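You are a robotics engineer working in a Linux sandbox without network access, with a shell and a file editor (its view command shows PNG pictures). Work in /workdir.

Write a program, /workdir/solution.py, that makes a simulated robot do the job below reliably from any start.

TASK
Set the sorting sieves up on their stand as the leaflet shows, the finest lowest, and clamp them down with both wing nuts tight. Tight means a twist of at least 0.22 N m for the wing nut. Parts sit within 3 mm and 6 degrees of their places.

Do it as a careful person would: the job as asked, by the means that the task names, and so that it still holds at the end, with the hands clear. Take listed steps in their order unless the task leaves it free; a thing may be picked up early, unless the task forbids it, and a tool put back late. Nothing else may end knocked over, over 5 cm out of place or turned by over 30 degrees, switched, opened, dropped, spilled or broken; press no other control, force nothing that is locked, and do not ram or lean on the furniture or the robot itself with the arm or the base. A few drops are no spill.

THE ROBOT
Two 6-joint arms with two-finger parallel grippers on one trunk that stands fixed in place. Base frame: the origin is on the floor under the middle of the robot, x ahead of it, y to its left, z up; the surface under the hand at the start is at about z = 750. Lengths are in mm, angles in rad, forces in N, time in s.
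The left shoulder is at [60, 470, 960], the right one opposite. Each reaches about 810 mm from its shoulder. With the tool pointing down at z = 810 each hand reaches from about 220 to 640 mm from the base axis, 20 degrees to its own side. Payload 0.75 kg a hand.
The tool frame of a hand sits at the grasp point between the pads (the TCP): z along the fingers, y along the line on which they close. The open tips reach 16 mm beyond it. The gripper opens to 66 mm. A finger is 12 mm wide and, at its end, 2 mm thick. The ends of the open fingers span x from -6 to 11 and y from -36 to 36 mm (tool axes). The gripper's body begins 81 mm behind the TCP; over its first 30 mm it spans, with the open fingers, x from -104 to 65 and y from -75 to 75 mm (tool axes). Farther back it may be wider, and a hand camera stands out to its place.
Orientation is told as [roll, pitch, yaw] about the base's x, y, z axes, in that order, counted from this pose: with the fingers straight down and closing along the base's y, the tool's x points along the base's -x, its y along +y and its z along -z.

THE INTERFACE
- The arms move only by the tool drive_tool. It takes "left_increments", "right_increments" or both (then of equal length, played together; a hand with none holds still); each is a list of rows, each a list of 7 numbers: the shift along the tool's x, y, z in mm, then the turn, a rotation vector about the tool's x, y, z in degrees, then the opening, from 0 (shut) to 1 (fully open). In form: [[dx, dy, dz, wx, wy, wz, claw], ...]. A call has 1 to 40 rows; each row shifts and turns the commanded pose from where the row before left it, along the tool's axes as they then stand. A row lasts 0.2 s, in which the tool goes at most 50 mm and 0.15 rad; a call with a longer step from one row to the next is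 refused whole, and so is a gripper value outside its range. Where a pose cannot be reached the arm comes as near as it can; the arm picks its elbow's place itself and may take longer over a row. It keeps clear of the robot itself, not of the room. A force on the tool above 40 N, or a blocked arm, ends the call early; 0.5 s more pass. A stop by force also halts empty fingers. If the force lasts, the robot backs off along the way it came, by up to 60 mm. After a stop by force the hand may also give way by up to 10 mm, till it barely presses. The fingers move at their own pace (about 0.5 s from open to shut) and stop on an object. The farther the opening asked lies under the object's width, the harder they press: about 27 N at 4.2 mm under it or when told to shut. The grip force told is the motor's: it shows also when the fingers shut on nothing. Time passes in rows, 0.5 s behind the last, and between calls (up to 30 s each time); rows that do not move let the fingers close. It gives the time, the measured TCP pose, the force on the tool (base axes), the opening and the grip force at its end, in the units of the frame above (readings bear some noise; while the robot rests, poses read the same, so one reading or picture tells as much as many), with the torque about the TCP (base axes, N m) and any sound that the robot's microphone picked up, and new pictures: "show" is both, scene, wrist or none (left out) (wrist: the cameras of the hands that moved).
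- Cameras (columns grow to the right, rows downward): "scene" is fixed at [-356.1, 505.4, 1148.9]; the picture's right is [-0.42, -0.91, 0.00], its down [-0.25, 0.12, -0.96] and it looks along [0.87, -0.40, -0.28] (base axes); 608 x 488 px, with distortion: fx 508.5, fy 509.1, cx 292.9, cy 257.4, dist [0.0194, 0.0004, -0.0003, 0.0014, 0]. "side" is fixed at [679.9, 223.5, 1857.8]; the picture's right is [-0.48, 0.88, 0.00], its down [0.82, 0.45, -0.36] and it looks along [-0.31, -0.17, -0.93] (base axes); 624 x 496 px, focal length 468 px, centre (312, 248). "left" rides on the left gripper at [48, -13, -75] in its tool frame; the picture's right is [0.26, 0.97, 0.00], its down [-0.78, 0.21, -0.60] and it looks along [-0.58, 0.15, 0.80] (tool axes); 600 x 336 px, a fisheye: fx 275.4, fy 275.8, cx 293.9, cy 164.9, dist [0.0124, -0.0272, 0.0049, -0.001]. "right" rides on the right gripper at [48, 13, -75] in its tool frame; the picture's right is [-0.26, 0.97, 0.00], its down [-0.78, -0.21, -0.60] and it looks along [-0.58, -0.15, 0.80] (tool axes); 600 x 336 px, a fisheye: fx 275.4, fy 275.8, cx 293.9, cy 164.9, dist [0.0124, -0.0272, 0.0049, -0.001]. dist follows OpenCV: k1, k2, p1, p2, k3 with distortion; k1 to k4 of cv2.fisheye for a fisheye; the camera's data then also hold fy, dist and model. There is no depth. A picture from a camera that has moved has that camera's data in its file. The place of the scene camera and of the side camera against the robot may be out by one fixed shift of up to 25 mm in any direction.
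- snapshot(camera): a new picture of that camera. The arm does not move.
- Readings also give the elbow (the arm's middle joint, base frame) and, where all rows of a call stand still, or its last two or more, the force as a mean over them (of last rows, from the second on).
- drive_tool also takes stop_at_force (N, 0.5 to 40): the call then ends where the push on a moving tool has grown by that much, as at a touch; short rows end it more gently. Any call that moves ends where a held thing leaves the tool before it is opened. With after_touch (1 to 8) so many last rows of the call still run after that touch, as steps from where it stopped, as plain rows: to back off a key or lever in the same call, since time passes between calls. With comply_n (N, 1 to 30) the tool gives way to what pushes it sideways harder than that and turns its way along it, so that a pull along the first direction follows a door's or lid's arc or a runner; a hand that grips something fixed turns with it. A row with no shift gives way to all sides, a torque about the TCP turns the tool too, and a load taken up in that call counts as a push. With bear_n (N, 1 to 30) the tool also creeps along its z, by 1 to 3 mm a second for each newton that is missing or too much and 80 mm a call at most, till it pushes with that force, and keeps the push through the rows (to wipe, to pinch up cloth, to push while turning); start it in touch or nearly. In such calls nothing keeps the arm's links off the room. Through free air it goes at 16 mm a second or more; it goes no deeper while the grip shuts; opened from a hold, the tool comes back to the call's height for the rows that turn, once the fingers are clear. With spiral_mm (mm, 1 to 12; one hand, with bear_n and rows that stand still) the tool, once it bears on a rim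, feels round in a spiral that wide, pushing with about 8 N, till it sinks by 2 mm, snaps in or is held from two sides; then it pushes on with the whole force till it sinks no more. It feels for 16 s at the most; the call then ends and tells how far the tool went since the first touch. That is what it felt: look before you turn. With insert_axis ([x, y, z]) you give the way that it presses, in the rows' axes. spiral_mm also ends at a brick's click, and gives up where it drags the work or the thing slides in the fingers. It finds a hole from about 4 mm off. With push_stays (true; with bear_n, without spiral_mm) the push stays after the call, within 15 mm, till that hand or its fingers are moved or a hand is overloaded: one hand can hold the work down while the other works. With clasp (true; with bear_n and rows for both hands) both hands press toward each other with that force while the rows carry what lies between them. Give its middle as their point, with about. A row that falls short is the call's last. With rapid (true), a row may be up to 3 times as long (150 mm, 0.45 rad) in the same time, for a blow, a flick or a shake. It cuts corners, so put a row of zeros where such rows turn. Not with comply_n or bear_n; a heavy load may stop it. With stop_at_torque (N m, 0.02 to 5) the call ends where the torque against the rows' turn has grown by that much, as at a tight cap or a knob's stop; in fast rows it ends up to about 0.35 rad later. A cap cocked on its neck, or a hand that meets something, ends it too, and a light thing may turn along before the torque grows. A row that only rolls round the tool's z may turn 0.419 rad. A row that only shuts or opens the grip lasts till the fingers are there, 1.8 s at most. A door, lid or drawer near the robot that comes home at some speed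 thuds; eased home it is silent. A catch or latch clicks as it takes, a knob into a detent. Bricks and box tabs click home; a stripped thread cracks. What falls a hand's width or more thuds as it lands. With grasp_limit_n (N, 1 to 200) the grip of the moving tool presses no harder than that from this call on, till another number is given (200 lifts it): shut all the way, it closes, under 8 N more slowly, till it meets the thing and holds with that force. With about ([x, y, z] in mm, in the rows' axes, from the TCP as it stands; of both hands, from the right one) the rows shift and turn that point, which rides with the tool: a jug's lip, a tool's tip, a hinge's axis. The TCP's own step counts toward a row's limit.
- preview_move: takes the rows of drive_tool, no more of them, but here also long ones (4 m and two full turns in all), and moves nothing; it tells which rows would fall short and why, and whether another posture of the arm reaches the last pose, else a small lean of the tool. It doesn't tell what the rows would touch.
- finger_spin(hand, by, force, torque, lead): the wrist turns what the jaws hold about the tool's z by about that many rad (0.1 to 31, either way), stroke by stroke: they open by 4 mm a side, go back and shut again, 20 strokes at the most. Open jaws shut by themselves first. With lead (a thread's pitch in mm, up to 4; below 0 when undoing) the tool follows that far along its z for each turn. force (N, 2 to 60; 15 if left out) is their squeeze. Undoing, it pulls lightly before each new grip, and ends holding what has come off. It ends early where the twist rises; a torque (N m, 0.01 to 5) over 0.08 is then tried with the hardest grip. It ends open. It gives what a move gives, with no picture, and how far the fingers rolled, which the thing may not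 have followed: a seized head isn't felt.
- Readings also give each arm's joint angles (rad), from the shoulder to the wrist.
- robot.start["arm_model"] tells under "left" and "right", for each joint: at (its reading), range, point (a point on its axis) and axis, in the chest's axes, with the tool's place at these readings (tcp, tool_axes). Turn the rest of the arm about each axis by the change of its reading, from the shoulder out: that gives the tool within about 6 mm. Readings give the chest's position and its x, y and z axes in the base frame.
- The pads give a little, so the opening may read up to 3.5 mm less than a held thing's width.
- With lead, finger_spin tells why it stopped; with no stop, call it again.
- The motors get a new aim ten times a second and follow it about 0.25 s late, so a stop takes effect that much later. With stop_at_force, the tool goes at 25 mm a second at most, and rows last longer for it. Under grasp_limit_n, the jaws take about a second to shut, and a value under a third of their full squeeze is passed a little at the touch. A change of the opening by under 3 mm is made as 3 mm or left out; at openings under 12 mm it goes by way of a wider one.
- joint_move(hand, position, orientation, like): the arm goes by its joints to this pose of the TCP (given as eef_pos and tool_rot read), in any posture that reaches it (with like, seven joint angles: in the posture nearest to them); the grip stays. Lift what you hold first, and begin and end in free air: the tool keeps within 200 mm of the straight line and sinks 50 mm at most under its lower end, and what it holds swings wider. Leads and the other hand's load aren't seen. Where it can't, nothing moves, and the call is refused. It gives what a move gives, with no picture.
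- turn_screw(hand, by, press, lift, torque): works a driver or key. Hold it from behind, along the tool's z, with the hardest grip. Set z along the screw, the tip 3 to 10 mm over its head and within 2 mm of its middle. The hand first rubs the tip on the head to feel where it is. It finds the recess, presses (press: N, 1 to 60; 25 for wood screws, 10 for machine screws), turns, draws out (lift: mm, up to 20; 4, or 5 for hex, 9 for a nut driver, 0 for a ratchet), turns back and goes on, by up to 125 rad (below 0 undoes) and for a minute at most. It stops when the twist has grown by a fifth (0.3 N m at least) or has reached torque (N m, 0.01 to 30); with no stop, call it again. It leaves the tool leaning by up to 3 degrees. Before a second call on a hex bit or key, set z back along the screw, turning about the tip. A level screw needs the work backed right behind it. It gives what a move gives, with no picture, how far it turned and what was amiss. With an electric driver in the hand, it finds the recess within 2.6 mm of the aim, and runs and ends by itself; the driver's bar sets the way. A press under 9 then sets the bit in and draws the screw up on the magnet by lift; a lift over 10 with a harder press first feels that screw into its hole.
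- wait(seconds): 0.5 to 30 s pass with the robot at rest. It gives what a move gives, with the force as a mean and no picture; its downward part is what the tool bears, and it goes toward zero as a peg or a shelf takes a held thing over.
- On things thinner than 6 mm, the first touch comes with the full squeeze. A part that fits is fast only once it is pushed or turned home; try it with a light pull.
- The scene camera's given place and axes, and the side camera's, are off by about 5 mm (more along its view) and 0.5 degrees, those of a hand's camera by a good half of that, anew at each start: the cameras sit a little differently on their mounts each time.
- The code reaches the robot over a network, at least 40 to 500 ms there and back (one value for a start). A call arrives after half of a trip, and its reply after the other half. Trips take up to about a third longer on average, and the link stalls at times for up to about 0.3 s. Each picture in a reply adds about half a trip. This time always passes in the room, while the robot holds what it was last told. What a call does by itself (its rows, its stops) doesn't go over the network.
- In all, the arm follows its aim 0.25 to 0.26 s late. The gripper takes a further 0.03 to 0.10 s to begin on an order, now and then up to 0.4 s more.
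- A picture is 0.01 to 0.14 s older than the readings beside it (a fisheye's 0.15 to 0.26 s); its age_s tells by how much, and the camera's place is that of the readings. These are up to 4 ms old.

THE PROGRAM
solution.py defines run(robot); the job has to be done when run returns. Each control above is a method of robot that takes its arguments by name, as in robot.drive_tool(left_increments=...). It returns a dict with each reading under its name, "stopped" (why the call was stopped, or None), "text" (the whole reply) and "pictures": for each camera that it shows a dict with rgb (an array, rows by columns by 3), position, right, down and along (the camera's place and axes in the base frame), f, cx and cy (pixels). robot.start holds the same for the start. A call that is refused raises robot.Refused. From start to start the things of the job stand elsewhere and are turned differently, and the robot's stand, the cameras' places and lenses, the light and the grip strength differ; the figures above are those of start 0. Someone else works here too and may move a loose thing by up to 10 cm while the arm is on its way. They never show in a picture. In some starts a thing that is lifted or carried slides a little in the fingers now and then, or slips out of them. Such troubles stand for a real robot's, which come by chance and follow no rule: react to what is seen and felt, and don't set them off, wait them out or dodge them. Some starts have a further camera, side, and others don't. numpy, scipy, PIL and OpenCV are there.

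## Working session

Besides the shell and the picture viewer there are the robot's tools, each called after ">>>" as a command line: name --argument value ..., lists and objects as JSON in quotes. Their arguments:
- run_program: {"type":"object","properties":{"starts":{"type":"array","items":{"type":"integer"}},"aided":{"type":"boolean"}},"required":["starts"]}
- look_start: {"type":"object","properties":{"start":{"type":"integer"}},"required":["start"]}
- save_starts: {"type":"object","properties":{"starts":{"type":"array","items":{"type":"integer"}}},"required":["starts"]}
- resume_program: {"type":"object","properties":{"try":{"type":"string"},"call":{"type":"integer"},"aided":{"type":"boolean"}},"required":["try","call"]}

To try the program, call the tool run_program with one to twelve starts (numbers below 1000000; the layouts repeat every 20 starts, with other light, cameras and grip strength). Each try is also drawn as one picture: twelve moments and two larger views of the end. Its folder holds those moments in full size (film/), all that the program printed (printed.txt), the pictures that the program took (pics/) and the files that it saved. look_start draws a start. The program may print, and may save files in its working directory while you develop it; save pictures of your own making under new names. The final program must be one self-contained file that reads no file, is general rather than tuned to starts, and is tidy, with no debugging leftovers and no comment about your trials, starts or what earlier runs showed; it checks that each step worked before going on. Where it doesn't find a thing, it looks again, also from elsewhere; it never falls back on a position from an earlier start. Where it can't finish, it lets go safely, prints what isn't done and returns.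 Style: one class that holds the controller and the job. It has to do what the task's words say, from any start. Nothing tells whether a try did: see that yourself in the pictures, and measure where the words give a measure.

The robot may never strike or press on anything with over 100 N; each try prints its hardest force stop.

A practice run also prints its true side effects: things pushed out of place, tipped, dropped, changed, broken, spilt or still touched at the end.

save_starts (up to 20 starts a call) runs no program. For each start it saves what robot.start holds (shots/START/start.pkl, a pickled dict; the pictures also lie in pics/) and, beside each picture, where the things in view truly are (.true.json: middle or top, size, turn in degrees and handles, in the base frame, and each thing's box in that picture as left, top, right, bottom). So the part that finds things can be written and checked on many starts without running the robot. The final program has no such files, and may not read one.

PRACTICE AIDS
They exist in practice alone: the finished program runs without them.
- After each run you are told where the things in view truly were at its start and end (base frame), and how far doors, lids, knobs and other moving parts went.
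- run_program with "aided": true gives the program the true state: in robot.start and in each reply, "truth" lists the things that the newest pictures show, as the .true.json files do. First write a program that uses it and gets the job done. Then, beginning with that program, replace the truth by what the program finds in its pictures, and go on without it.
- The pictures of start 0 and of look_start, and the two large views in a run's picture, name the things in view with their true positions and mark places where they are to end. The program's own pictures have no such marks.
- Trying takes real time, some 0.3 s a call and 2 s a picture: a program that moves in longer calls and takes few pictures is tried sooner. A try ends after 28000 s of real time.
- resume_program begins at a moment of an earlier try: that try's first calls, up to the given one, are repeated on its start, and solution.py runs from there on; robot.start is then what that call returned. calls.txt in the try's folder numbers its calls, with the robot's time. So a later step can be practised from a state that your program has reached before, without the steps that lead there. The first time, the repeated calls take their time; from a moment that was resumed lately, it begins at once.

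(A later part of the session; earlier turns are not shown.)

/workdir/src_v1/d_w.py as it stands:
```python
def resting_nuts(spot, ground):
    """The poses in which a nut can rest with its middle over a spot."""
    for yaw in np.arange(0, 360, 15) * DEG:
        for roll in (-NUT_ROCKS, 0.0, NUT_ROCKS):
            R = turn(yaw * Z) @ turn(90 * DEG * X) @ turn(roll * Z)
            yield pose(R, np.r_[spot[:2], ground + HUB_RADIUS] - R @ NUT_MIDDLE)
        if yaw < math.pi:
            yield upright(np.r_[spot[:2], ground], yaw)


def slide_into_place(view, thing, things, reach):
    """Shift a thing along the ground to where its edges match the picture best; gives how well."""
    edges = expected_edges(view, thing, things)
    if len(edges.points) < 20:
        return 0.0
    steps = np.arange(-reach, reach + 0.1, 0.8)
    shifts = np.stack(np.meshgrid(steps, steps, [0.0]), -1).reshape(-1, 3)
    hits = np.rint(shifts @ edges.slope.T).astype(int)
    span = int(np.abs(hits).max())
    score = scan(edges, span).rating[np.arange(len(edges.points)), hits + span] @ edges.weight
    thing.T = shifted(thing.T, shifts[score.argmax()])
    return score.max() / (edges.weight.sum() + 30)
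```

```bash
cd /workdir; cat src/a_geom.py src/b_solids.py src/c_models.py
```

```text
"""Stack the sorting sieves on their stand and clamp them with the yoke and both wing nuts.

The arms' readings are too coarse for this work, so the hand cameras guide it. Solid models of
the things are fitted to the edges in the pictures; the same fits keep each arm calibrated.
One hand works while the other one watches. Lengths are in mm and angles in rad.
"""
import itertools
import math
from types import SimpleNamespace as Record

import cv2
import numpy as np
from scipy.linalg import block_diag
from scipy.ndimage import gaussian_filter1d
from scipy.spatial import ConvexHull
from scipy.spatial.transform import Rotation

DEG = math.pi / 180
X, Y, Z = np.eye(3)
HANDS = ('left', 'right')
SIDE = {'left': 1, 'right': -1}
OTHER = {'left': 'right', 'right': 'left'}


# ---------------------------------------------------------------- poses

def unit(v):
    return v / (np.linalg.norm(v, axis=-1, keepdims=True) + 1e-12)


def norm(v):
    return float(np.linalg.norm(v))


def wrap(angle, period=2 * math.pi):
    return (angle + period / 2) % period - period / 2


def heading(v):
    return math.atan2(v[1], v[0])


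def compass(angle):
    return np.array([math.cos(angle), math.sin(angle), 0.0])


def turn(vector):
    return cv2.Rodrigues(np.asarray(vector, float))[0]


def turn_vector(R):
    return Rotation.from_matrix(R).as_rotvec()


def turn_between(a, b):
    axis = np.cross(a, b)
    return turn(unit(axis) * math.atan2(norm(axis), np.dot(a, b)))


def pose(R=np.eye(3), p=(0, 0, 0)):
    T = np.eye(4)
    T[:3, :3], T[:3, 3] = R, p
    return T


def upright(p, yaw=0.0):
    return pose(turn(yaw * Z), p)


def inverse(T):
    return pose(T[:3, :3].T, -T[:3, :3].T @ T[:3, 3])


def carry(T, points):
    return np.asarray(points, float) @ T[:3, :3].T + T[:3, 3]


def shifted(T, shift):
    return pose(T[:3, :3], T[:3, 3] + shift)


def nudged(T, twist):
    """T shifted by twist[:3] and turned about its own origin by twist[3:] (base axes)."""
    return pose(turn(twist[3:]) @ T[:3, :3], T[:3, 3] + twist[:3])


def gap(A, B):
    """The twist that nudges A onto B."""
    return np.r_[B[:3, 3] - A[:3, 3], turn_vector(B[:3, :3] @ A[:3, :3].T)]


def lever(offset):
    """Maps a body's twist about one point to its twist about a point that far from there."""
    A = np.eye(6)
    A[:3, 3:] = np.cross(np.eye(3), offset).T
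    return A


def spread(shift, tilt, R=np.eye(3)):
    """Covariance of a twist with these standard deviations along and about the axes R."""
    B = block_diag(R * np.asarray(shift, float), R * np.asarray(tilt, float))
    return B @ B.T


def hand_axes(yaw, lean=0.0, toward=None):
    """Tool axes: fingers down, turned by yaw, their tips then swung by lean toward a heading."""
    toward = yaw if toward is None else toward
    return turn(lean * np.cross(compass(toward), Z)) @ turn(yaw * Z) @ np.diag([-1.0, 1.0, -1.0])


# ---------------------------------------------------------------- the arms

UPPER_ARM, UPPER_ARM_CRANK, FOREARM, WRIST_TO_TCP = 305.85, 0.196, 300.0, 199.75
SHOULDER = {hand: np.array([60.0, 470.0 * SIDE[hand], 960.0]) for hand in HANDS}
JOINT_SIGN = {'left': np.array([-1, 1, 1, -1, 1, -1]), 'right': np.ones(6)}
JOINT_LOW = np.array([-2.0, -1.2, 0.42, -1.9, 0.28, -2.95])
JOINT_HIGH = np.array([2.0, 1.19, 2.9, 1.9, 2.1, 2.95])
FULL_OPENING = 66.0
LEAST_STEP = 1.1  # the motors ignore smaller changes of the commanded pose
# How far each joint gives to the weights at the wrist, along the tool's z and along its x.
GIVE = np.array([[0, 0.043, 0.032, 0, 0, 0], [0, 4, 2, 5, 5.5, 0], [0, 0, 0, 1, 2.8, 2]]) / 1000
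FRICTION_LAG = np.array([5.2, 13.0, 8.5, 2.2, 3.0, 5.8]) / 1000
JOINT_STIFFNESS = np.array([43, 265, 227, 78, 37, 10.4]) * 1000  # N mm for each rad
JOINT_SCATTER = np.array([1.5, 2.0, 3.0, 0.5, 0.5, 1.5]) / 1000
MOUNT = {hand: pose(Rotation.from_matrix([[0.256 * s, -0.777, -0.575], [0.967, 0.206 * s, 0.153 * s],
                                          [0.0, -0.595, 0.8035]]).as_matrix(), (48.4, -12.8 * s, -74.7))
         for hand, s in SIDE.items()}
# How far off these may be: the arm's foot, its joints' zeros, the camera's mount, and a rest
# that changes with the posture.
ARM_ERRORS = np.array([15, 15, 2.5, 0.004, 0.004, 0.02] + [0.03] * 6
                      + [3] * 3 + [0.006] * 3 + [0.7] * 3 + [0.0025] * 3)


def chain(hand, q):
    """The tool's pose, and a point on each joint's axis with that axis."""
    waist = turn(q[0] * Z)
    elbow = SHOULDER[hand] + waist @ turn((q[1] + UPPER_ARM_CRANK) * Y) @ (UPPER_ARM * Z)
    fore = waist @ turn((q[1] + q[2] - math.pi / 2) * Y)
    wrist = elbow + FOREARM * fore[:, 0]
    bent = fore @ turn(q[3] * X) @ turn(q[4] * Y)
    R = bent @ turn(q[5] * X) @ turn(math.pi / 2 * Y)
    points = np.array([SHOULDER[hand], SHOULDER[hand], elbow, wrist, wrist, wrist])
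    axes = np.array([Z, waist[:, 1], waist[:, 1], fore[:, 0], bent[:, 1], bent[:, 0]])
    return pose(R, wrist + WRIST_TO_TCP * R[:, 2]), points, axes


def tool_pose(hand, q):
    return chain(hand, q)[0]


def jacobian(hand, q, at):
    """The twist of a frame at this point of the hand for each joint's turn."""
    _, points, axes = chain(hand, q)
    return np.vstack([np.cross(axes, at - points).T, axes.T])


def sag(hand, q):
    """How far the arm's weight pulls each joint off its aim."""
    T, points, axes = chain(hand, q)
    levers = GIVE[0, :, None] * (points[3] - points) + GIVE[1:].T @ T[:3, [2, 0]].T
    return (np.cross(Z, levers) * axes).sum(1)


def joints_at(hand, T):
    """The joint angles, elbow up, that come nearest to the tool pose T."""
    d = T[:3, 3] - WRIST_TO_TCP * T[:3, 2] - SHOULDER[hand]
    cosine = min(1.0, max(-1.0, (d @ d - UPPER_ARM ** 2 - FOREARM ** 2) / (2 * UPPER_ARM * FOREARM)))
    bend = math.acos(cosine)
    lean = (math.atan2(math.hypot(d[0], d[1]), d[2])
            - math.atan2(FOREARM * math.sin(bend), UPPER_ARM + FOREARM * cosine))
    fore = turn(heading(d) * Z) @ turn((lean + bend - math.pi / 2) * Y)
    M = fore.T @ T[:3, :3] @ turn(-math.pi / 2 * Y)
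    return np.array([heading(d), lean - UPPER_ARM_CRANK, bend + UPPER_ARM_CRANK,
                     math.atan2(M[1, 0], -M[2, 0]), math.acos(min(1.0, max(-1.0, M[0, 0]))),
                     math.atan2(M[0, 1], M[0, 2])])


def joint_room(q):
    """How far the nearest joint is from the end of its working range."""
    return float(np.minimum(q - JOINT_LOW, JOINT_HIGH - q).min())


def fewest_joints(J, error):
    """The joint steps that undo most of an error, given that each joint that moves also scatters."""
    def outcome(chosen):
        step = np.zeros(6)
        step[chosen] = np.linalg.solve(J[:, chosen].T @ J[:, chosen] + 100 * np.eye(len(chosen)), J[:, chosen].T @ error)
        return norm(error - J @ step) ** 2 + ((J * JOINT_SCATTER)[:, chosen] ** 2).sum(), step

    subsets = (list(c) for n in range(1, 7) for c in itertools.combinations(range(6), n))
    return min(map(outcome, subsets), key=lambda result: result[0])[1]


def row_steps(start, end):
    """Poses from start to end, no farther apart than one row may go."""
    twist = gap(start, end)
    rolls = norm(twist[:3]) < 1e-6 and norm(np.cross(twist[3:], end[:3, 2])) < 1e-6
    count = max(1, math.ceil(max(norm(twist[:3]) / 49, norm(twist[3:]) / (0.41 if rolls else 0.148))))
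    return [nudged(start, twist * (k + 1) / count) for k in range(count)]


def eased(length, pace):
    """Shares of a way, one for each row, with a gentle start and a gentler end."""
    for count in itertools.count(1):
        k = np.arange(count)
        steps = np.minimum(pace, np.minimum(9.0 * (k + 1), 2.5 * (count - k) ** 1.7))
        if steps.sum() >= length:
            return np.cumsum(steps) / steps.sum()


# ---------------------------------------------------------------- solids

def stroke(a, b, pitch):
    """Points about pitch apart between a and b."""
    n = max(1, round(norm(b - a) / pitch))
    return a + np.outer((np.arange(n) + 0.5) / n, b - a)


def solid(corners, planes, edges, paint, radius=None, ends=None, hollow=False):
    """A convex piece. Each row of its edges holds a point, the edge's way and both faces' normals."""
    middle = corners.mean(0)
    return Record(corners=corners, planes=np.array(planes), edges=np.array(edges), paint=paint,
                  middle=middle, size=np.linalg.norm(corners - middle, axis=1).max(),
                  radius=radius, ends=ends, hollow=hollow)


def hull(corners, paint=None, pitch=4.0):
    corners = np.array(corners, float)
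    mesh = ConvexHull(corners)
    edges = []
    for i, neighbours in enumerate(mesh.neighbors):
        for j in neighbours[neighbours > i]:
            first, second = mesh.equations[[i, j], :3]
            if first @ second < 0.999:
                a, b = corners[np.intersect1d(mesh.simplices[i], mesh.simplices[j])]
                edges += [(p, unit(b - a), first, second) for p in stroke(a, b, pitch)]
    return solid(corners, np.unique(mesh.equations.round(5), axis=0), edges, paint)


def box(xs, ys, zs, paint=None, pitch=4.0):
    return hull(list(itertools.product(xs, ys, zs)), paint, pitch)


def drum(radius, low, high, paint=None, y=0.0, count=48, hollow=False):
    """An upright cylinder; a hollow one is a hole in another piece."""
    ring = np.array([compass(a) for a in np.arange(count) * 2 * math.pi / count])
    ends = np.array([[0, y, low], [0, y, high]], float)
    out = -1 if hollow else 1
    edges = [(end + radius * r, np.cross(Z, r), out * r, up)
             for end, up in zip(ends, (-Z, Z)) for r in ring]
    facets = np.array([compass(a) for a in np.arange(32) * math.pi / 16])
    planes = [(*r, -0.995 * radius - r[1] * y) for r in facets] + [(0, 0, -1, low), (0, 0, 1, -high)]
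    return solid(np.vstack([end + radius * facets for end in ends]), planes, edges, paint, radius, ends, hollow)


def moved(piece, T):
    """A copy of the piece at an upright pose."""
    normals, edges = piece.planes[:, :3] @ T[:3, :3].T, piece.edges @ T[:3, :3].T
    edges[:, 0] += T[:3, 3]
    return solid(carry(T, piece.corners), np.c_[normals, piece.planes[:, 3] - normals @ T[:3, 3]], edges,
                 piece.paint, piece.radius, carry(T, piece.ends) if piece.radius else None, piece.hollow)


def lowest(pieces, T):
    return min(carry(T, piece.corners)[:, 2].min() for piece in pieces)


def edges_seen(piece, eye):
    """Points on the piece's edges that face the eye, the way out across each, and if it is outline."""
    points, way, first, second = piece.edges.transpose(1, 0, 2)
    sight = unit(eye - points)
    front = np.stack([(first * sight).sum(1), (second * sight).sum(1)]) > 0
    out = unit(np.cross(way, sight))
    out *= np.sign((out * (first + second)).sum(1) + 1e-9)[:, None]
    keep, outline = front.any(0), ~front.all(0)
    if piece.hollow:
        share = (piece.ends[1, 2] - points[:, 2]) / np.maximum(sight[:, 2], 1e-3)
        keep &= np.linalg.norm(points + share[:, None] * sight - piece.ends[1], axis=1) < piece.radius + 0.01
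    points, out, outline = points[keep], out[keep], outline[keep]
    if piece.radius and not piece.hollow and norm((eye - piece.ends[0])[:2]) > piece.radius * 1.02:
        to_eye = eye - piece.ends[0]
        half = math.acos(piece.radius / norm(to_eye[:2]))
        axis = stroke(*piece.ends, min(4.0, norm(piece.ends[1] - piece.ends[0]) / 5))
        for side in (compass(heading(to_eye) + half), compass(heading(to_eye) - half)):
            points = np.vstack([points, axis + piece.radius * side])
            out = np.vstack([out, np.tile(side, (len(axis), 1))])
            outline = np.r_[outline, np.ones(len(axis), bool)]
    return points, out, outline


def hides(piece, T, eye, points, grown=0.0):
    """Which points the piece, at T and grown by so much, hides from the eye."""
    back = inverse(T)
    start = piece.planes[:, :3] @ carry(back, eye) + piece.planes[:, 3] - grown
    end = carry(back, points) @ piece.planes[:, :3].T + piece.planes[:, 3] - grown
    crossing = start / np.where(np.abs(start - end) < 1e-9, 1e-9, start - end)
    enter = np.where(start > 0, np.where(end < 0, crossing, 2.0), 0.0).max(1)
    leave = np.where((start <= 0) & (end > 0), crossing, 1.0).min(1)
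    return enter < leave


def half_sphere(step):
    rings = [(up, 4 * max(1, round(math.pi / 2 / step * math.cos(up)))) for up in np.arange(0, 1.56, step)]
    return np.array([Z] + [math.cos(up) * compass(2 * math.pi * k / count) + math.sin(up) * Z
                           for up, count in rings for k in range(count)])


WAYS = half_sphere(7.5 * DEG)


def span(points, berth=0.0):
    """From where to where the points, with this berth round them, reach along each of WAYS."""
    along = points @ WAYS.T
    return np.array([[along.min(0) - berth, along.max(0) + berth]], np.float32)


def extent(bodies, berth=0.0):
    """The spans of all pieces of these (pieces, pose) pairs."""
    return np.vstack([span(carry(T, piece.corners), berth)
                      for pieces, T in bodies for piece in pieces if not piece.hollow])


def clearance(a, b):
    """A lower bound of the distance between two extents."""
    return float(np.maximum(a[:, None, 0] - b[:, 1], b[:, 0] - a[:, None, 1]).max(2).min())


# ---------------------------------------------------------------- the kit and the hands

TABLE_TOP, TABLE_EDGE, BOARD_TOP = 750.0, 215.0, 759.0
BOARD_HALF = np.array([114.8, 320.0])
STAND_ON_BOARD = np.array([50.0, 0.0, 0.0])
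PLATE_HEIGHT, ROD_OFFSET, ROD_HEIGHT, PITCH = 11.5, 58.0, 158.0, 1.0
SIEVE_RADIUS, SIEVE_HEIGHT, FOOT_RADIUS, FOOT_HEIGHT = 38.0, 34.3, 34.0, 6.3
LID_HEIGHT, KNOB_RADIUS, KNOB_TOP = 10.0, 8.0, 30.0
YOKE_HALF, YOKE_HEIGHT = np.array([15.9, 71.9]), 10.0
HUB_RADIUS, HUB_HEIGHT, WING_HALF = 7.2, 10.0, 1.5
NUT_MIDDLE, WING_TIP = np.array([0.0, 0.0, 9.25]), np.array([17.4, 0.0, 13.75])
NUT_ROCKS, NUT_TIPS = 19 * DEG, 34 * DEG  # a lying nut rests on its hub and one wing, or both
WING = [(6.5, 2.5), (11.5, 3.2), (17.3, 11.5), (17.4, 16.0), (15.0, 18.5), (11.5, 18.5), (6.5, 9.5)]

BOARD = [box((-BOARD_HALF[0], BOARD_HALF[0]), (-BOARD_HALF[1], BOARD_HALF[1]), (-0.9, -0.7), 'wood', 8)]
STAND = [box((-49.9, 49.9), (-79.6, 79.6), (0, PLATE_HEIGHT), 'slate', 4),
         drum(39.6, PLATE_HEIGHT, 17.0, 'steel'), drum(36.0, PLATE_HEIGHT, 17.0, 'steel', hollow=True),
         *(drum(2.95, PLATE_HEIGHT, ROD_HEIGHT - 1.5, 'steel', side * ROD_OFFSET, 8) for side in (-1, 1))]
LID = [drum(SIEVE_RADIUS, FOOT_HEIGHT, LID_HEIGHT, 'white', count=72), drum(FOOT_RADIUS, 0, FOOT_HEIGHT + 1, 'grey'),
       drum(KNOB_RADIUS, LID_HEIGHT, KNOB_TOP, 'white', count=16)]
YOKE = [box((-YOKE_HALF[0], YOKE_HALF[0]), (-YOKE_HALF[1], YOKE_HALF[1]), (0, YOKE_HEIGHT), 'red', 3),
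        drum(10.1, 0, YOKE_HEIGHT, 'steel', 0, 24, True),
        *(drum(3.7, 0, YOKE_HEIGHT, 'steel', side * ROD_OFFSET, 12, True) for side in (-1, 1))]
NUT = [drum(HUB_RADIUS, 0, HUB_HEIGHT, 'steel', count=32),
       *(hull([(side * r, y, z) for r, z in WING for y in (-WING_HALF, WING_HALF)], 'steel', 1.3)
         for side in (-1, 1))]


# Round the board: the table, the board's body, and room left to the stock box and the goods
# behind it and to the leaflet beside it.
GROUND = [box((-900, 900), (-900, 900), (-60, TABLE_TOP - BOARD_TOP), pitch=999),
          box((-BOARD_HALF[0], BOARD_HALF[0]), (-BOARD_HALF[1], BOARD_HALF[1]), (-9, 0), pitch=999)]
SURROUNDINGS = [hull([(x, y, z) for x, y in ((106, -288), (126, 90), (480, 90), (480, -310)) for z in (0, 131)], pitch=999),
                hull([(x, y, z) for x, y in ((-100, -436), (-50, -622), (370, -514), (318, -320)) for z in (0, 256)], pitch=999),
                hull([(x, y, z) for x, z in ((135, 0), (135, 12), (400, 110), (400, 0)) for y in (60, 600)], pitch=999),
                box((70, 400), (340, 600), (0, 60), pitch=999)]
PLATFORM = [box((-300, 205), (-700, 700), (700, 835), pitch=999)]


def sieve(paint):
    return [drum(SIEVE_RADIUS, FOOT_HEIGHT, SIEVE_HEIGHT, paint, count=72), drum(FOOT_RADIUS, 0, FOOT_HEIGHT + 1, paint)]


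def kit():
    """The parts in the order in which they go on, as the leaflet shows it.

    height is that of the seat over the stand's foot, mouth how far over the seat the part is first
    guided, and slack how far over the seat it may be let go."""
    rows = [('catch pan', 'sieve', sieve('grey'), 12.4, 4.6, 2.5), ('fine sieve', 'sieve', sieve('green'), 40.4, 6.3, 3.0),
            ('medium sieve', 'sieve', sieve('yellow'), 68.4, 6.3, 3.0), ('coarse sieve', 'sieve', sieve('blue'), 96.4, 6.3, 3.0),
            ('sieve lid', 'lid', LID, 124.4, 6.3, 3.0), ('clamp yoke', 'yoke', YOKE, 134.5, 23.5, 8.0)]
    rows += [('wing nut', 'nut', NUT, 150.75, 7.25, 3.0)] * 2
    return [Record(**dict(zip(('name', 'kind', 'pieces', 'height', 'mouth', 'slack'), row))) for row in rows]


def finger(side):
    """One finger of the shut hand as three pieces, the tip first."""
    sections = [(16, -1, 8.84, 0, 2), (-37, -20, 19.2, 5.1, 25.1), (-44, -24, 25, 6, 28),
                (-55, -24, 26, 7, 28), (-61, -18, 19, 7, 29), (-82, -18, 21, 7, 29)]
    corners = [[(x, side * y, z) for x in (x0, x1) for y in (y0, y1)] for z, x0, x1, y0, y1 in sections]
    return [hull(np.vstack(corners[a:b]), 'black', pitch) for a, b, pitch in ((0, 2, 1.5), (1, 5, 9), (4, 6, 9))]


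FINGERS = {side: finger(side) for side in (-1, 1)}
FINGERTIP = np.array([3.9, 0.0, 16.0])
PALM = {hand: [hull([(x, y, z) for z in (-108, -81) for side in (-1, 1)
                     for x, y in ((-33, side * 25), (37, side * 25), (-20, side * 75), (24, side * 75))], pitch=10),
               box((30, 66), (-13 * SIDE[hand] - 14, -13 * SIDE[hand] + 14), (-100, -70), pitch=10),
               box((-106, -52), (-24, 24), (-152, -104), pitch=10),
               box((-60, 32), (-32, 32), (-225, -108), pitch=10)] for hand in HANDS}


def hand_solids(hand, T, opening):
    """The hand as (pieces, pose) pairs: both fingers, then the palm."""
    return [(FINGERS[side], T @ pose(p=side * opening / 2 * Y)) for side in (-1, 1)] + [(PALM[hand], T)]
```

```bash
cd /workdir; cat src/d_vision.py src/d_w.py src/e_plan.py
```

```text
# ---------------------------------------------------------------- pictures

# Each paint as seen beside the board's wood: a stretch in the plane of log(red / green) and
# log(blue / green), its width, and the range of log brightness.
PAINTS = {
    'wood': ((0.04, -0.12), (-0.09, 0.09), 0.07, (-0.7, 0.7)),
    'slate': ((-0.2, 0.2), (-0.36, 0.37), 0.08, (-4.0, 0.25)),
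    'grey': ((-0.14, 0.12), (-0.31, 0.31), 0.07, (-0.7, 1.5)),
    'white': ((-0.13, 0.11), (-0.26, 0.26), 0.07, (-0.3, 1.5)),
    'green': ((-0.5, -0.12), (-1.7, -0.3), 0.17, (-2.0, 1.0)),
    'yellow': ((-0.1, -0.38), (0.15, -1.9), 0.14, (-2.0, 1.0)),
    'blue': ((-0.45, 0.58), (-1.4, 1.05), 0.13, (-2.0, 1.0)),
    'black': ((-0.2, 0.2), (-0.3, 0.3), 0.3, (-4.0, -0.3)),
    'red': ((0.35, 0.17), (1.3, 0.0), 0.16, (-2.0, 1.0)),
}
STRONG_PAINTS = ('wood', 'slate', 'green', 'yellow', 'blue', 'red')
USUAL_WOOD = np.array([160.0, 128.0, 95.0])
EDGE_GAMMA = 1.6


def new_view(shot, T, wood):
    return Record(rgb=np.asarray(shot['rgb'], np.float32), focal=np.array([shot['f'], shot['fy']]),
                  centre=np.array([shot['cx'], shot['cy']]), dist=np.array(shot['dist']), T=T, wood=wood, hands=[])


def tint(rgb, wood):
    """Two chroma values and the brightness of colours, all as logarithms relative to the wood."""
    rel = np.log(rgb + 10.0) - np.log(wood + 10.0)
    return np.stack([rel[..., 0] - rel[..., 1], rel[..., 2] - rel[..., 1]], -1), rel.mean(-1)


def looks_like(paint, rgb, wood):
    a, b, width, (dark, bright) = (np.array(v) for v in PAINTS[paint])
    chroma, light = tint(rgb, wood)
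    along = np.clip((chroma - a) @ (b - a) / ((b - a) @ (b - a)), 0, 1)
    off = np.linalg.norm(chroma - a - along[..., None] * (b - a), axis=-1) / width
    if paint == 'slate':
        off *= np.clip(2.0 + 2.5 * light, 0, 1)
    return np.exp(-0.5 * (off ** 2 + ((light - np.clip(light, dark, bright)) / 0.15) ** 2))


def lens_angle(view, angle):
    return angle * np.polyval([*view.dist[::-1], 1.0], np.minimum(angle, 1.4) ** 2)


def project(view, points):
    local = (points - view.T[:3, 3]) @ view.T[:3, :3]
    off_axis = np.hypot(local[..., 0], local[..., 1]) + 1e-9
    scale = lens_angle(view, np.arctan2(off_axis, local[..., 2])) / off_axis
    return local[..., :2] * scale[..., None] * view.focal + view.centre


def in_frame(view, pixels, border=4):
    rows, columns = view.rgb.shape[:2]
    return ((pixels > border).all(-1) & (pixels < [columns - 1 - border, rows - 1 - border]).all(-1)
            & (np.linalg.norm(pixels - view.centre, axis=-1) < columns / 2 - 4 - border))


def sample(view, pixels):
    pixels = pixels.astype(np.float32)
    return cv2.remap(view.rgb, pixels[..., 0], pixels[..., 1], cv2.INTER_LINEAR,
                     borderMode=cv2.BORDER_REPLICATE)


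def in_sight(view, points, things):
    """Which points lie in the picture, hidden neither by a hand nor by one of the things."""
    eye = view.T[:3, 3]
    seen = in_frame(view, project(view, points))
    rays = unit(points - eye)
    hands = [(pieces, view.T @ T, grown) for pieces, T, grown in view.hands]
    for pieces, T, grown in hands + [(t.pieces, t.T, -0.3) for t in things]:
        for piece in pieces:
            if not piece.hollow:
                miss = np.linalg.norm(np.cross(rays, carry(T, piece.middle) - eye), axis=1)
                near = seen & (miss < piece.size + 2 * abs(grown))
                if near.any():
                    seen[near] = ~hides(piece, T, eye, points[near], grown)
    return seen


def expected_edges(view, thing, things):
    """The thing's edge points in sight, where they fall and how they shift across the edge."""
    eye = view.T[:3, 3]
    parts = [edges_seen(piece, carry(inverse(thing.T), eye)) for piece in thing.pieces]
    paint = np.concatenate([[piece.paint] * len(part[0]) for piece, part in zip(thing.pieces, parts)])
    points, out, outline = (np.concatenate(column) for column in zip(*parts))
    points, out = carry(thing.T, points), out @ thing.T[:3, :3].T
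    seen = in_sight(view, points, things)
    points, out = points[seen], out[seen]
    pixels = project(view, points)
    flow = np.stack([project(view, points + 0.01 * axis) - pixels for axis in (X, Y, Z)], 2) / 0.01
    along = unit(np.einsum('nij,nj->ni', flow, np.cross(out, points - eye)))
    across = along[:, ::-1] * [1, -1]
    across *= np.sign((np.einsum('nij,nj->ni', flow, out) * across).sum(1))[:, None]
    return Record(view=view, thing=thing, points=points, pixels=pixels, along=along, across=across,
                  slope=np.einsum('ni,nij->nj', across, flow), outline=outline[seen], paint=paint[seen],
                  weight=np.where(outline[seen], 1.0, 0.35))


def scan(edges, reach):
    """Rate each pixel within reach across the expected edges as the true edge."""
    edges.steps = np.arange(-reach, reach + 1)
    lines = edges.pixels[:, None] + edges.across[:, None] * np.arange(-reach - 2, reach + 3)[:, None]
    colours = sum(sample(edges.view, lines + side * edges.along[:, None]) for side in (-1, 0, 1)) / 3

    def contrast(values):
        change = (values[:, 3:-1] - values[:, 1:-3]) / 2
        grey = change.mean(2, keepdims=True)
        return np.sqrt(grey[..., 0] ** 2 + 3 * ((change - grey) ** 2).sum(2))

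    strength = contrast(colours)
    edges.sharp = contrast((colours / 255) ** EDGE_GAMMA)
    edges.rating = strength ** 2 / (strength ** 2 + 30) * (0.6 + 0.4 * strength / (strength + 25))
    for paint in set(edges.paint) & set(PAINTS):
        rows = edges.paint == paint
        like = looks_like(paint, colours[rows], edges.view.wood)
        edges.rating[rows] *= 0.1 + 0.9 * like[:, :-4]
        if paint in STRONG_PAINTS:
            edges.rating[rows] *= np.where(edges.outline[rows, None], 1 - 0.7 * like[:, 4:], 0.1 + 0.9 * like[:, 4:])
    return edges


def nearest_edge(edges, sigma):
    """For each scanned point, the offset of the likeliest edge and the trust in it."""
    sharp, rows = edges.sharp, np.arange(len(edges.points))
    peaks = (sharp[:, 1:-1] >= sharp[:, :-2]) & (sharp[:, 1:-1] > sharp[:, 2:])
    score = peaks * edges.rating[:, 1:-1] * np.exp(-0.5 * (edges.steps[1:-1] / sigma) ** 2)
    best = score.argmax(1) + 1
    before, at, after = (sharp[rows, best + k] for k in (-1, 0, 1))
    offset = edges.steps[best] + np.clip(0.5 * (before - after) / (before - 2 * at + after - 1e-9), -0.5, 0.5)
    return offset, edges.rating[rows, best] * (score.max(1) > 0)


def edge_jacobian(edges, movers):
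    """How far each edge point moves across its edge with the twists of the movers (views, things)."""
    J = np.zeros((len(edges.points), 6 * len(movers)))
    for k, mover in enumerate(movers):
        if mover is edges.view or mover is edges.thing:
            moment = np.cross(edges.points - mover.T[:3, 3], edges.slope)
            J[:, 6 * k:6 * k + 6] = np.c_[edges.slope, moment] * (1 if mover is edges.thing else -1)
    return J


def all_edges(pairs, things):
    found = (expected_edges(view, thing, things) for view, thing in pairs)
    return [edges for edges in found if len(edges.points)]


def search_pose(mover, cov, pairs, things, seed):
    """Move one view or thing, by a narrowing random search, to where outlines match best."""
    rng, start, weight = np.random.default_rng(seed), mover.T, np.linalg.inv(cov)
    for share in (1.0, 0.25):
        found = all_edges(pairs, things)
        if not found:
            return
        telling = np.concatenate([e.outline & (e.paint != 'steel') | (e.thing is mover) for e in found])
        J = np.vstack([edge_jacobian(e, [mover]) for e in found])[telling]
        if len(J) < 12:
            return
        mean, scatter = np.zeros(6), cov * (1.5 * share) ** 2
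        blur = float(np.median(np.sqrt((J @ scatter * J).sum(1))))
        reach = int(np.clip(3 * blur, 6, 50))
        rating = np.vstack([scan(e, reach).rating for e in found])[telling]
        rating[:, [0, -1]] = 0
        for _ in range(8):
            if blur < 0.9:
                break
            width = max(1.0, 0.4 * blur)
            soft = np.tanh(gaussian_filter1d(rating, width, axis=1, mode='constant') * width)
            tries = rng.multivariate_normal(mean, scatter, 500, check_valid='ignore')
            hits = np.clip(np.rint(tries @ J.T).astype(int) + reach, 0, 2 * reach)
            total = tries + gap(start, mover.T)
            score = soft[np.arange(len(J)), hits].sum(1) - 0.7 * (total @ weight * total).sum(1)
            best = tries[np.argsort(-score)[:40]]
            mean, scatter = best.mean(0), 1.2 * np.cov(best.T)
            blur = float(np.median(np.sqrt((J @ scatter * J).sum(1))))
        mover.T = nudged(mover.T, mean)


def refine_poses(movers, priors, cov, pairs, things, sigmas=(2.5, 1.6, 1.1, 0.8, 0.8)):
    """Fit the movers together to the nearest edges; gives their covariance afterwards."""
    weight = information = np.linalg.inv(cov)
    for sigma in sigmas:
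        found = [scan(e, 8) for e in all_edges(pairs, things)]
        if not found:
            break
        offset, trust = (np.concatenate(c) for c in zip(*(nearest_edge(e, 1.5 * sigma) for e in found)))
        trust = trust * np.concatenate([e.weight for e in found])
        J = np.vstack([edge_jacobian(e, movers) for e in found])
        away = np.concatenate([gap(prior, mover.T) for prior, mover in zip(priors, movers)])
        step = np.zeros(len(away))
        for _ in range(4):
            w = trust / (1 + ((offset - J @ step) / sigma) ** 2) ** 2
            information = J.T @ (J * w[:, None]) + weight
            step = np.linalg.solve(information, J.T @ (w * offset) - weight @ away)
        for mover, twist in zip(movers, step.reshape(-1, 6)):
            mover.T = nudged(mover.T, twist)
    return np.linalg.inv(information)


def agreement(pairs, things):
    """The share of the edges that the pictures confirm, and how many points of them were in sight."""
    confirmed = count = 0
    for edges in all_edges(pairs, things):
        offset, trust = nearest_edge(scan(edges, 4), 1.2)
        confirmed += edges.weight @ (np.minimum(2 * trust, 1) * np.exp(-(offset / 1.5) ** 4))
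        count += edges.weight.sum()
    return confirmed / max(count, 10), round(count)


def fit_pose(mover, cov, pairs, things, searches=1):
    """Fit one view or thing, from where it is and after wider searches, and keep the best fit."""
    prior, fits = mover.T, []
    for seed in range(searches + 1):
        mover.T = prior
        if seed:
            search_pose(mover, cov, pairs, things, seed)
        after = refine_poses([mover], [prior], cov, pairs, things)
        (share, count), away = agreement(pairs, things), gap(prior, mover.T)
        fits.append(Record(T=mover.T, cov=after, share=share, count=count,
                           merit=share - 0.7 * away @ np.linalg.solve(cov, away) / max(count, 30)))
    best = max(fits, key=lambda fit: fit.merit)
    mover.T = best.T
    return best


def belief(fit):
    """A fit's share of confirmed edges, counting for less where few were in sight."""
    return fit.share * fit.count / (fit.count + 30)


def ground_grid(T, xs, ys, height):
    """Points over a grid in the level frame T, at this height."""
    grid = carry(T, np.stack([*np.meshgrid(xs, ys, indexing='ij'), np.zeros((len(xs), len(ys)))], -1))
    grid[..., 2] = height
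    return grid


def overhead(view, grid, things):
    """The picture laid out on the grid, and where it shows the grid."""
    coarse = grid[::3, ::3]
    seen = in_sight(view, coarse.reshape(-1, 3), things).reshape(coarse.shape[:2])
    seen = cv2.erode(seen.astype(np.uint8), np.ones((2, 2), np.uint8), anchor=(0, 0))
    seen = seen.repeat(3, 0).repeat(3, 1)[:grid.shape[0], :grid.shape[1]]
    return sample(view, project(view, grid)), seen > 0


def resting(pieces, R, spot, ground, middle=(0, 0, 0)):
    """The pose of a part with these axes that touches the ground with its middle over a spot."""
    T = pose(R, np.r_[spot[:2], 0] - R @ middle)
    return shifted(T, (ground - lowest(pieces, T)) * Z)


def resting_nuts(spot, ground):
    """The poses in which a nut can rest over a spot."""
    for yaw in np.arange(0, 360, 15) * DEG:
        for tip, rock in ((0, -NUT_ROCKS), (0, 0), (0, NUT_ROCKS), (NUT_TIPS, 0), (-90 * DEG, 0)):
            if tip >= 0 or yaw < math.pi:
                yield resting(NUT, turn(yaw * Z) @ turn((90 * DEG + tip) * X) @ turn(rock * Z), spot, ground, NUT_MIDDLE)


def slide_into_place(view, thing, things, reach):
    """Shift a thing along the ground to where its edges match the picture best; gives how well."""
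    edges = expected_edges(view, thing, things)
    if len(edges.points) < 20:
        return 0.0
    steps = np.arange(-reach, reach + 0.1, 0.8)
    shifts = np.stack(np.meshgrid(steps, steps, [0.0]), -1).reshape(-1, 3)
    hits = np.rint(shifts @ edges.slope.T).astype(int)
    widest = int(np.abs(hits).max())
    score = scan(edges, widest).rating[np.arange(len(edges.points)), hits + widest] @ edges.weight
    thing.T = shifted(thing.T, shifts[score.argmax()])
    return score.max() / (edges.weight.sum() + 30)


def peaks(score, count, apart):
    """The cells of the highest peaks, at least so many cells apart."""
    score, cells = score.copy(), np.indices(score.shape)
    for _ in range(count):
        peak = np.unravel_index(score.argmax(), score.shape)
        score[np.hypot(cells[0] - peak[0], cells[1] - peak[1]) < apart] = -np.inf
        yield peak


def outline_score(values, weights, piece, yaw, step):
    """How much more the values are just inside a piece's outline than outside, for each cell as its middle."""
    def mean_over(low, high):
        kernel = ((depth > low) & (depth < high)).astype(np.float32)
        total, weight = (cv2.filter2D(layer.astype(np.float32), -1, kernel, borderType=cv2.BORDER_CONSTANT)
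                         for layer in (values, weights))
        return total / (weight + 0.2 * kernel.sum())

    offsets = np.arange(-int(piece.size / step) - 6, int(piece.size / step) + 7) * step
    points = ground_grid(upright((0, 0, 0), -yaw), offsets, offsets, 0)[..., :2]
    if piece.radius:
        depth = piece.radius - np.linalg.norm(points, axis=-1)
    else:
        depth = (piece.corners.max(0)[:2] - np.abs(points)).min(-1)
    return mean_over(0, 9 if piece.radius else 25) - mean_over(-22, -5)


def oddness(rgb, wood):
    """How much each cell of a laid-out picture differs, in hue or by being brighter, from those round it."""
    chroma, light = tint(rgb, wood)
    layers = np.clip(np.dstack([chroma * 150, light * 50]) + 128, 0, 255).astype(np.uint8)
    odd = (layers - cv2.medianBlur(layers, 27).astype(np.float32)) / 150
    return np.tanh(4 * np.linalg.norm(odd[..., :2], axis=-1) + 3 * np.abs(odd[..., 2]) + 3 * np.maximum(odd[..., 2], 0)) ** 2


# ---------------------------------------------------------------- planning

OPENING = {'sieve': 26.0, 'lid': 40.0, 'yoke': 54.0, 'nut': 42.0}
ROUND = ('sieve', 'lid')
APPROACH = 45.0
# A nut is turned with the fingers part open: set down beside its hub, each one pushes a wing round.
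PINS, PINS_IN, PINS_OUT = np.array([3.3, 0.0, 11.0]), 14.0, 34.0
RUNNING_OPENING, TIGHTENING_OPENING = 22.5, 18.5
FREE_PLAY, LAST_ROLL = 51 * DEG, 2.8
LONGEST_STROKE = 150 * DEG  # under half a turn, so that the wings show how far the nut went
SNUG_TURNS = 5.85  # just short of the yoke, which one nut alone would only tip
TIGHT, BRACE_FORCE = 0.38, 18.0  # N m on top of a free nut's torque, and N
BETWEEN_HANDS = np.array([370.0, 0.0, BOARD_TOP])
REST = {hand: pose(hand_axes(-0.5 * side), (320, 330 * side, 1000)) for hand, side in SIDE.items()}


def tips_at(point, R):
    return pose(R, np.asarray(point, float) - R @ FINGERTIP)


def is_lying(T):
    return T[2, 2] < 0.8


def lying_grasps(T):
    """Grasps of a lying nut, by its wing tips or else its hub's ends, the fingers' corners on the ground."""
    def corner_at(point, R):
        return tips_at(point - 4.5 * math.tanh(3 * R[:, 0] @ down) * R[:, 0], R)

    down, ground = -T[2, :3], lowest(NUT, T)
    across = unit(down * [0, 1, 1])
    low_tip = WING_TIP * [1.12 * np.sign(down[0]), 1, 1]
    past_tips = WING_TIP[2] * Z + min(5.0, 0.5 + carry(T, low_tip)[2] - ground) * across
    under_hub = 6 * Z + (carry(T, 6 * Z)[2] - ground) * down
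    for lean, flip in itertools.product(np.arange(-180, 180, 7.5) * DEG, (0, math.pi)):
        R = hand_axes(90 * DEG, lean) @ turn(flip * Z)
        if R[:, 2] @ across > 0.65:
            for share, dislike in ((0.5, 0), (0.75, 2), (1.0, 6))[:3 if abs(down[0]) > 0.15 else 1]:
                levelled = pose(turn(share * np.cross(across, down)), low_tip) @ shifted(corner_at(past_tips, R), -low_tip)
                yield levelled, dislike + (R[:, 0] @ down) ** 2, 34.0
        if abs(lean) < 50 * DEG:
            R = T[:3, :3].T @ hand_axes(heading(T[:3, 2]) + 90 * DEG + flip, lean)
            yield corner_at(under_hub, R), 2 + 20 * down[2] ** 2 + lean ** 2, 14.3


def grasps(part):
    """Tool poses, in a part's own frame, that hold it, with how little each is liked and the width held."""
    if part.kind == 'nut' and is_lying(part.T):
        yield from lying_grasps(part.T)
        return
    for lean in np.arange(-50, 51, 10) * DEG:
        R = hand_axes(90 * DEG if part.kind in ('yoke', 'nut') else 0.0, lean)
        if part.kind == 'sieve':
            for side in (-1, 1):
                point = (9 * math.sin(lean), side * (SIEVE_RADIUS - 1.5), SIEVE_HEIGHT - 15 * math.cos(lean))
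                yield tips_at(point, R), lean ** 2, 2.5
        elif part.kind == 'lid':
            yield tips_at(20 * Z + 4 * R[:, 2], R), lean ** 2, 2 * KNOB_RADIUS
        elif part.kind == 'yoke':
            for along in (-30, 0, 30):
                yield tips_at((0, along, 1.5 + 5 * abs(math.sin(lean))), R), lean ** 2 + (along / 50) ** 2, 2 * YOKE_HALF[0]
        else:
            yield tips_at(WING_TIP[2] * Z + 6 * R[:, 2], R), lean ** 2, 34.0


def turned_about(T, count=24):
    """T turned about its own z in so many even steps."""
    return [T @ upright((0, 0, 0), 2 * math.pi * k / count) for k in range(count)]


def alike(part):
    """The poses that a part may as well be taken to have."""
    return turned_about(part.T, 24 if part.kind in ROUND else 1 if is_lying(part.T) else 2)


def parking_poses(part, spot, tilts):
    """Poses in which to let go of a part on the board, each with how little it is liked."""
    return [(resting(part.pieces, turn(yaw * Z) @ turn(tilt * X), spot, BOARD_TOP), 2 * math.sin(2 * tilt) ** 2)
            for tilt in tilts for yaw in np.arange(0, 360, 20) * DEG]


def backed_off(T, distance=APPROACH):
    """The tool pose from which T is approached: back along the fingers and up."""
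    return shifted(T, distance * unit(Z - T[:3, 2]))


def within_reach(hand, T):
    return norm(T[:3, 3] - WRIST_TO_TCP * T[:3, 2] - SHOULDER[hand]) < UPPER_ARM + FOREARM + 25


def strain(q):
    """How awkward a posture is: without end outside the joints' ranges, great near their ends."""
    if joint_room(q) < 0:
        return math.inf
    return float(np.exp(-np.minimum(q - JOINT_LOW, JOINT_HIGH - q) / [0.1, 0.1, 0.35, 0.2, 0.2, 0.1]).sum())


def stride(a, b):
    """The length of a move between two postures, in mm of the hand's way or their like in turning."""
    return norm((b - a) * [500, 500, 400, 280, 280, 280])


def stopovers(hand, q):
    """The posture q, and others that have the hand higher or nearer to the robot."""
    T = tool_pose(hand, q)
    inward = compass(heading(SHOULDER[hand] - T[:3, 3]))
    shifts = itertools.product((0, 50, 110, 175), (0, 50, 100), (0, 90))
    others = [joints_at(hand, shifted(T, up * Z - back * X + near * inward)) for up, back, near in shifts][1:]
    return [q] + [other for other in others if joint_room(other) > 0]


def paced(postures, pace):
    """One posture for each row along a way through these."""
    marks = np.cumsum([0] + [stride(a, b) + 1e-6 for a, b in zip(postures, postures[1:])])
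    at = eased(marks[-1], pace) * marks[-1]
    return list(np.stack([np.interp(at, marks, joint) for joint in np.transpose(postures)], 1))


def doubt_at_rest(thing, shift):
    """The covariance of a resting thing's pose."""
    doubt = spread((shift, shift, 0.3), (0.005, 0.005, 1e-4 if thing.kind in ROUND else 0.08))
    if thing.kind == 'nut':
        return doubt + spread(0, (0, 0, 0.1), thing.T[:3, :3])
    return doubt + doubt_in_hand(thing, 1.0) if norm(thing.T[:2, 2]) > 0.03 else doubt


def doubt_in_hand(part, shift):
    return spread(shift, np.array([1, 1, 0.01 if part.kind in ROUND else 1]) * shift / 35, part.T[:3, :3])


def standing_proud(part, seat):
    """How far the highest point of a part's foot stands over its seat."""
    radius = max(norm(corner[:2]) for corner in part.pieces[0].corners)
    return part.T[2, 3] - seat[2, 3] + min(radius, SIEVE_RADIUS) * norm(part.T[:2, 2])
```

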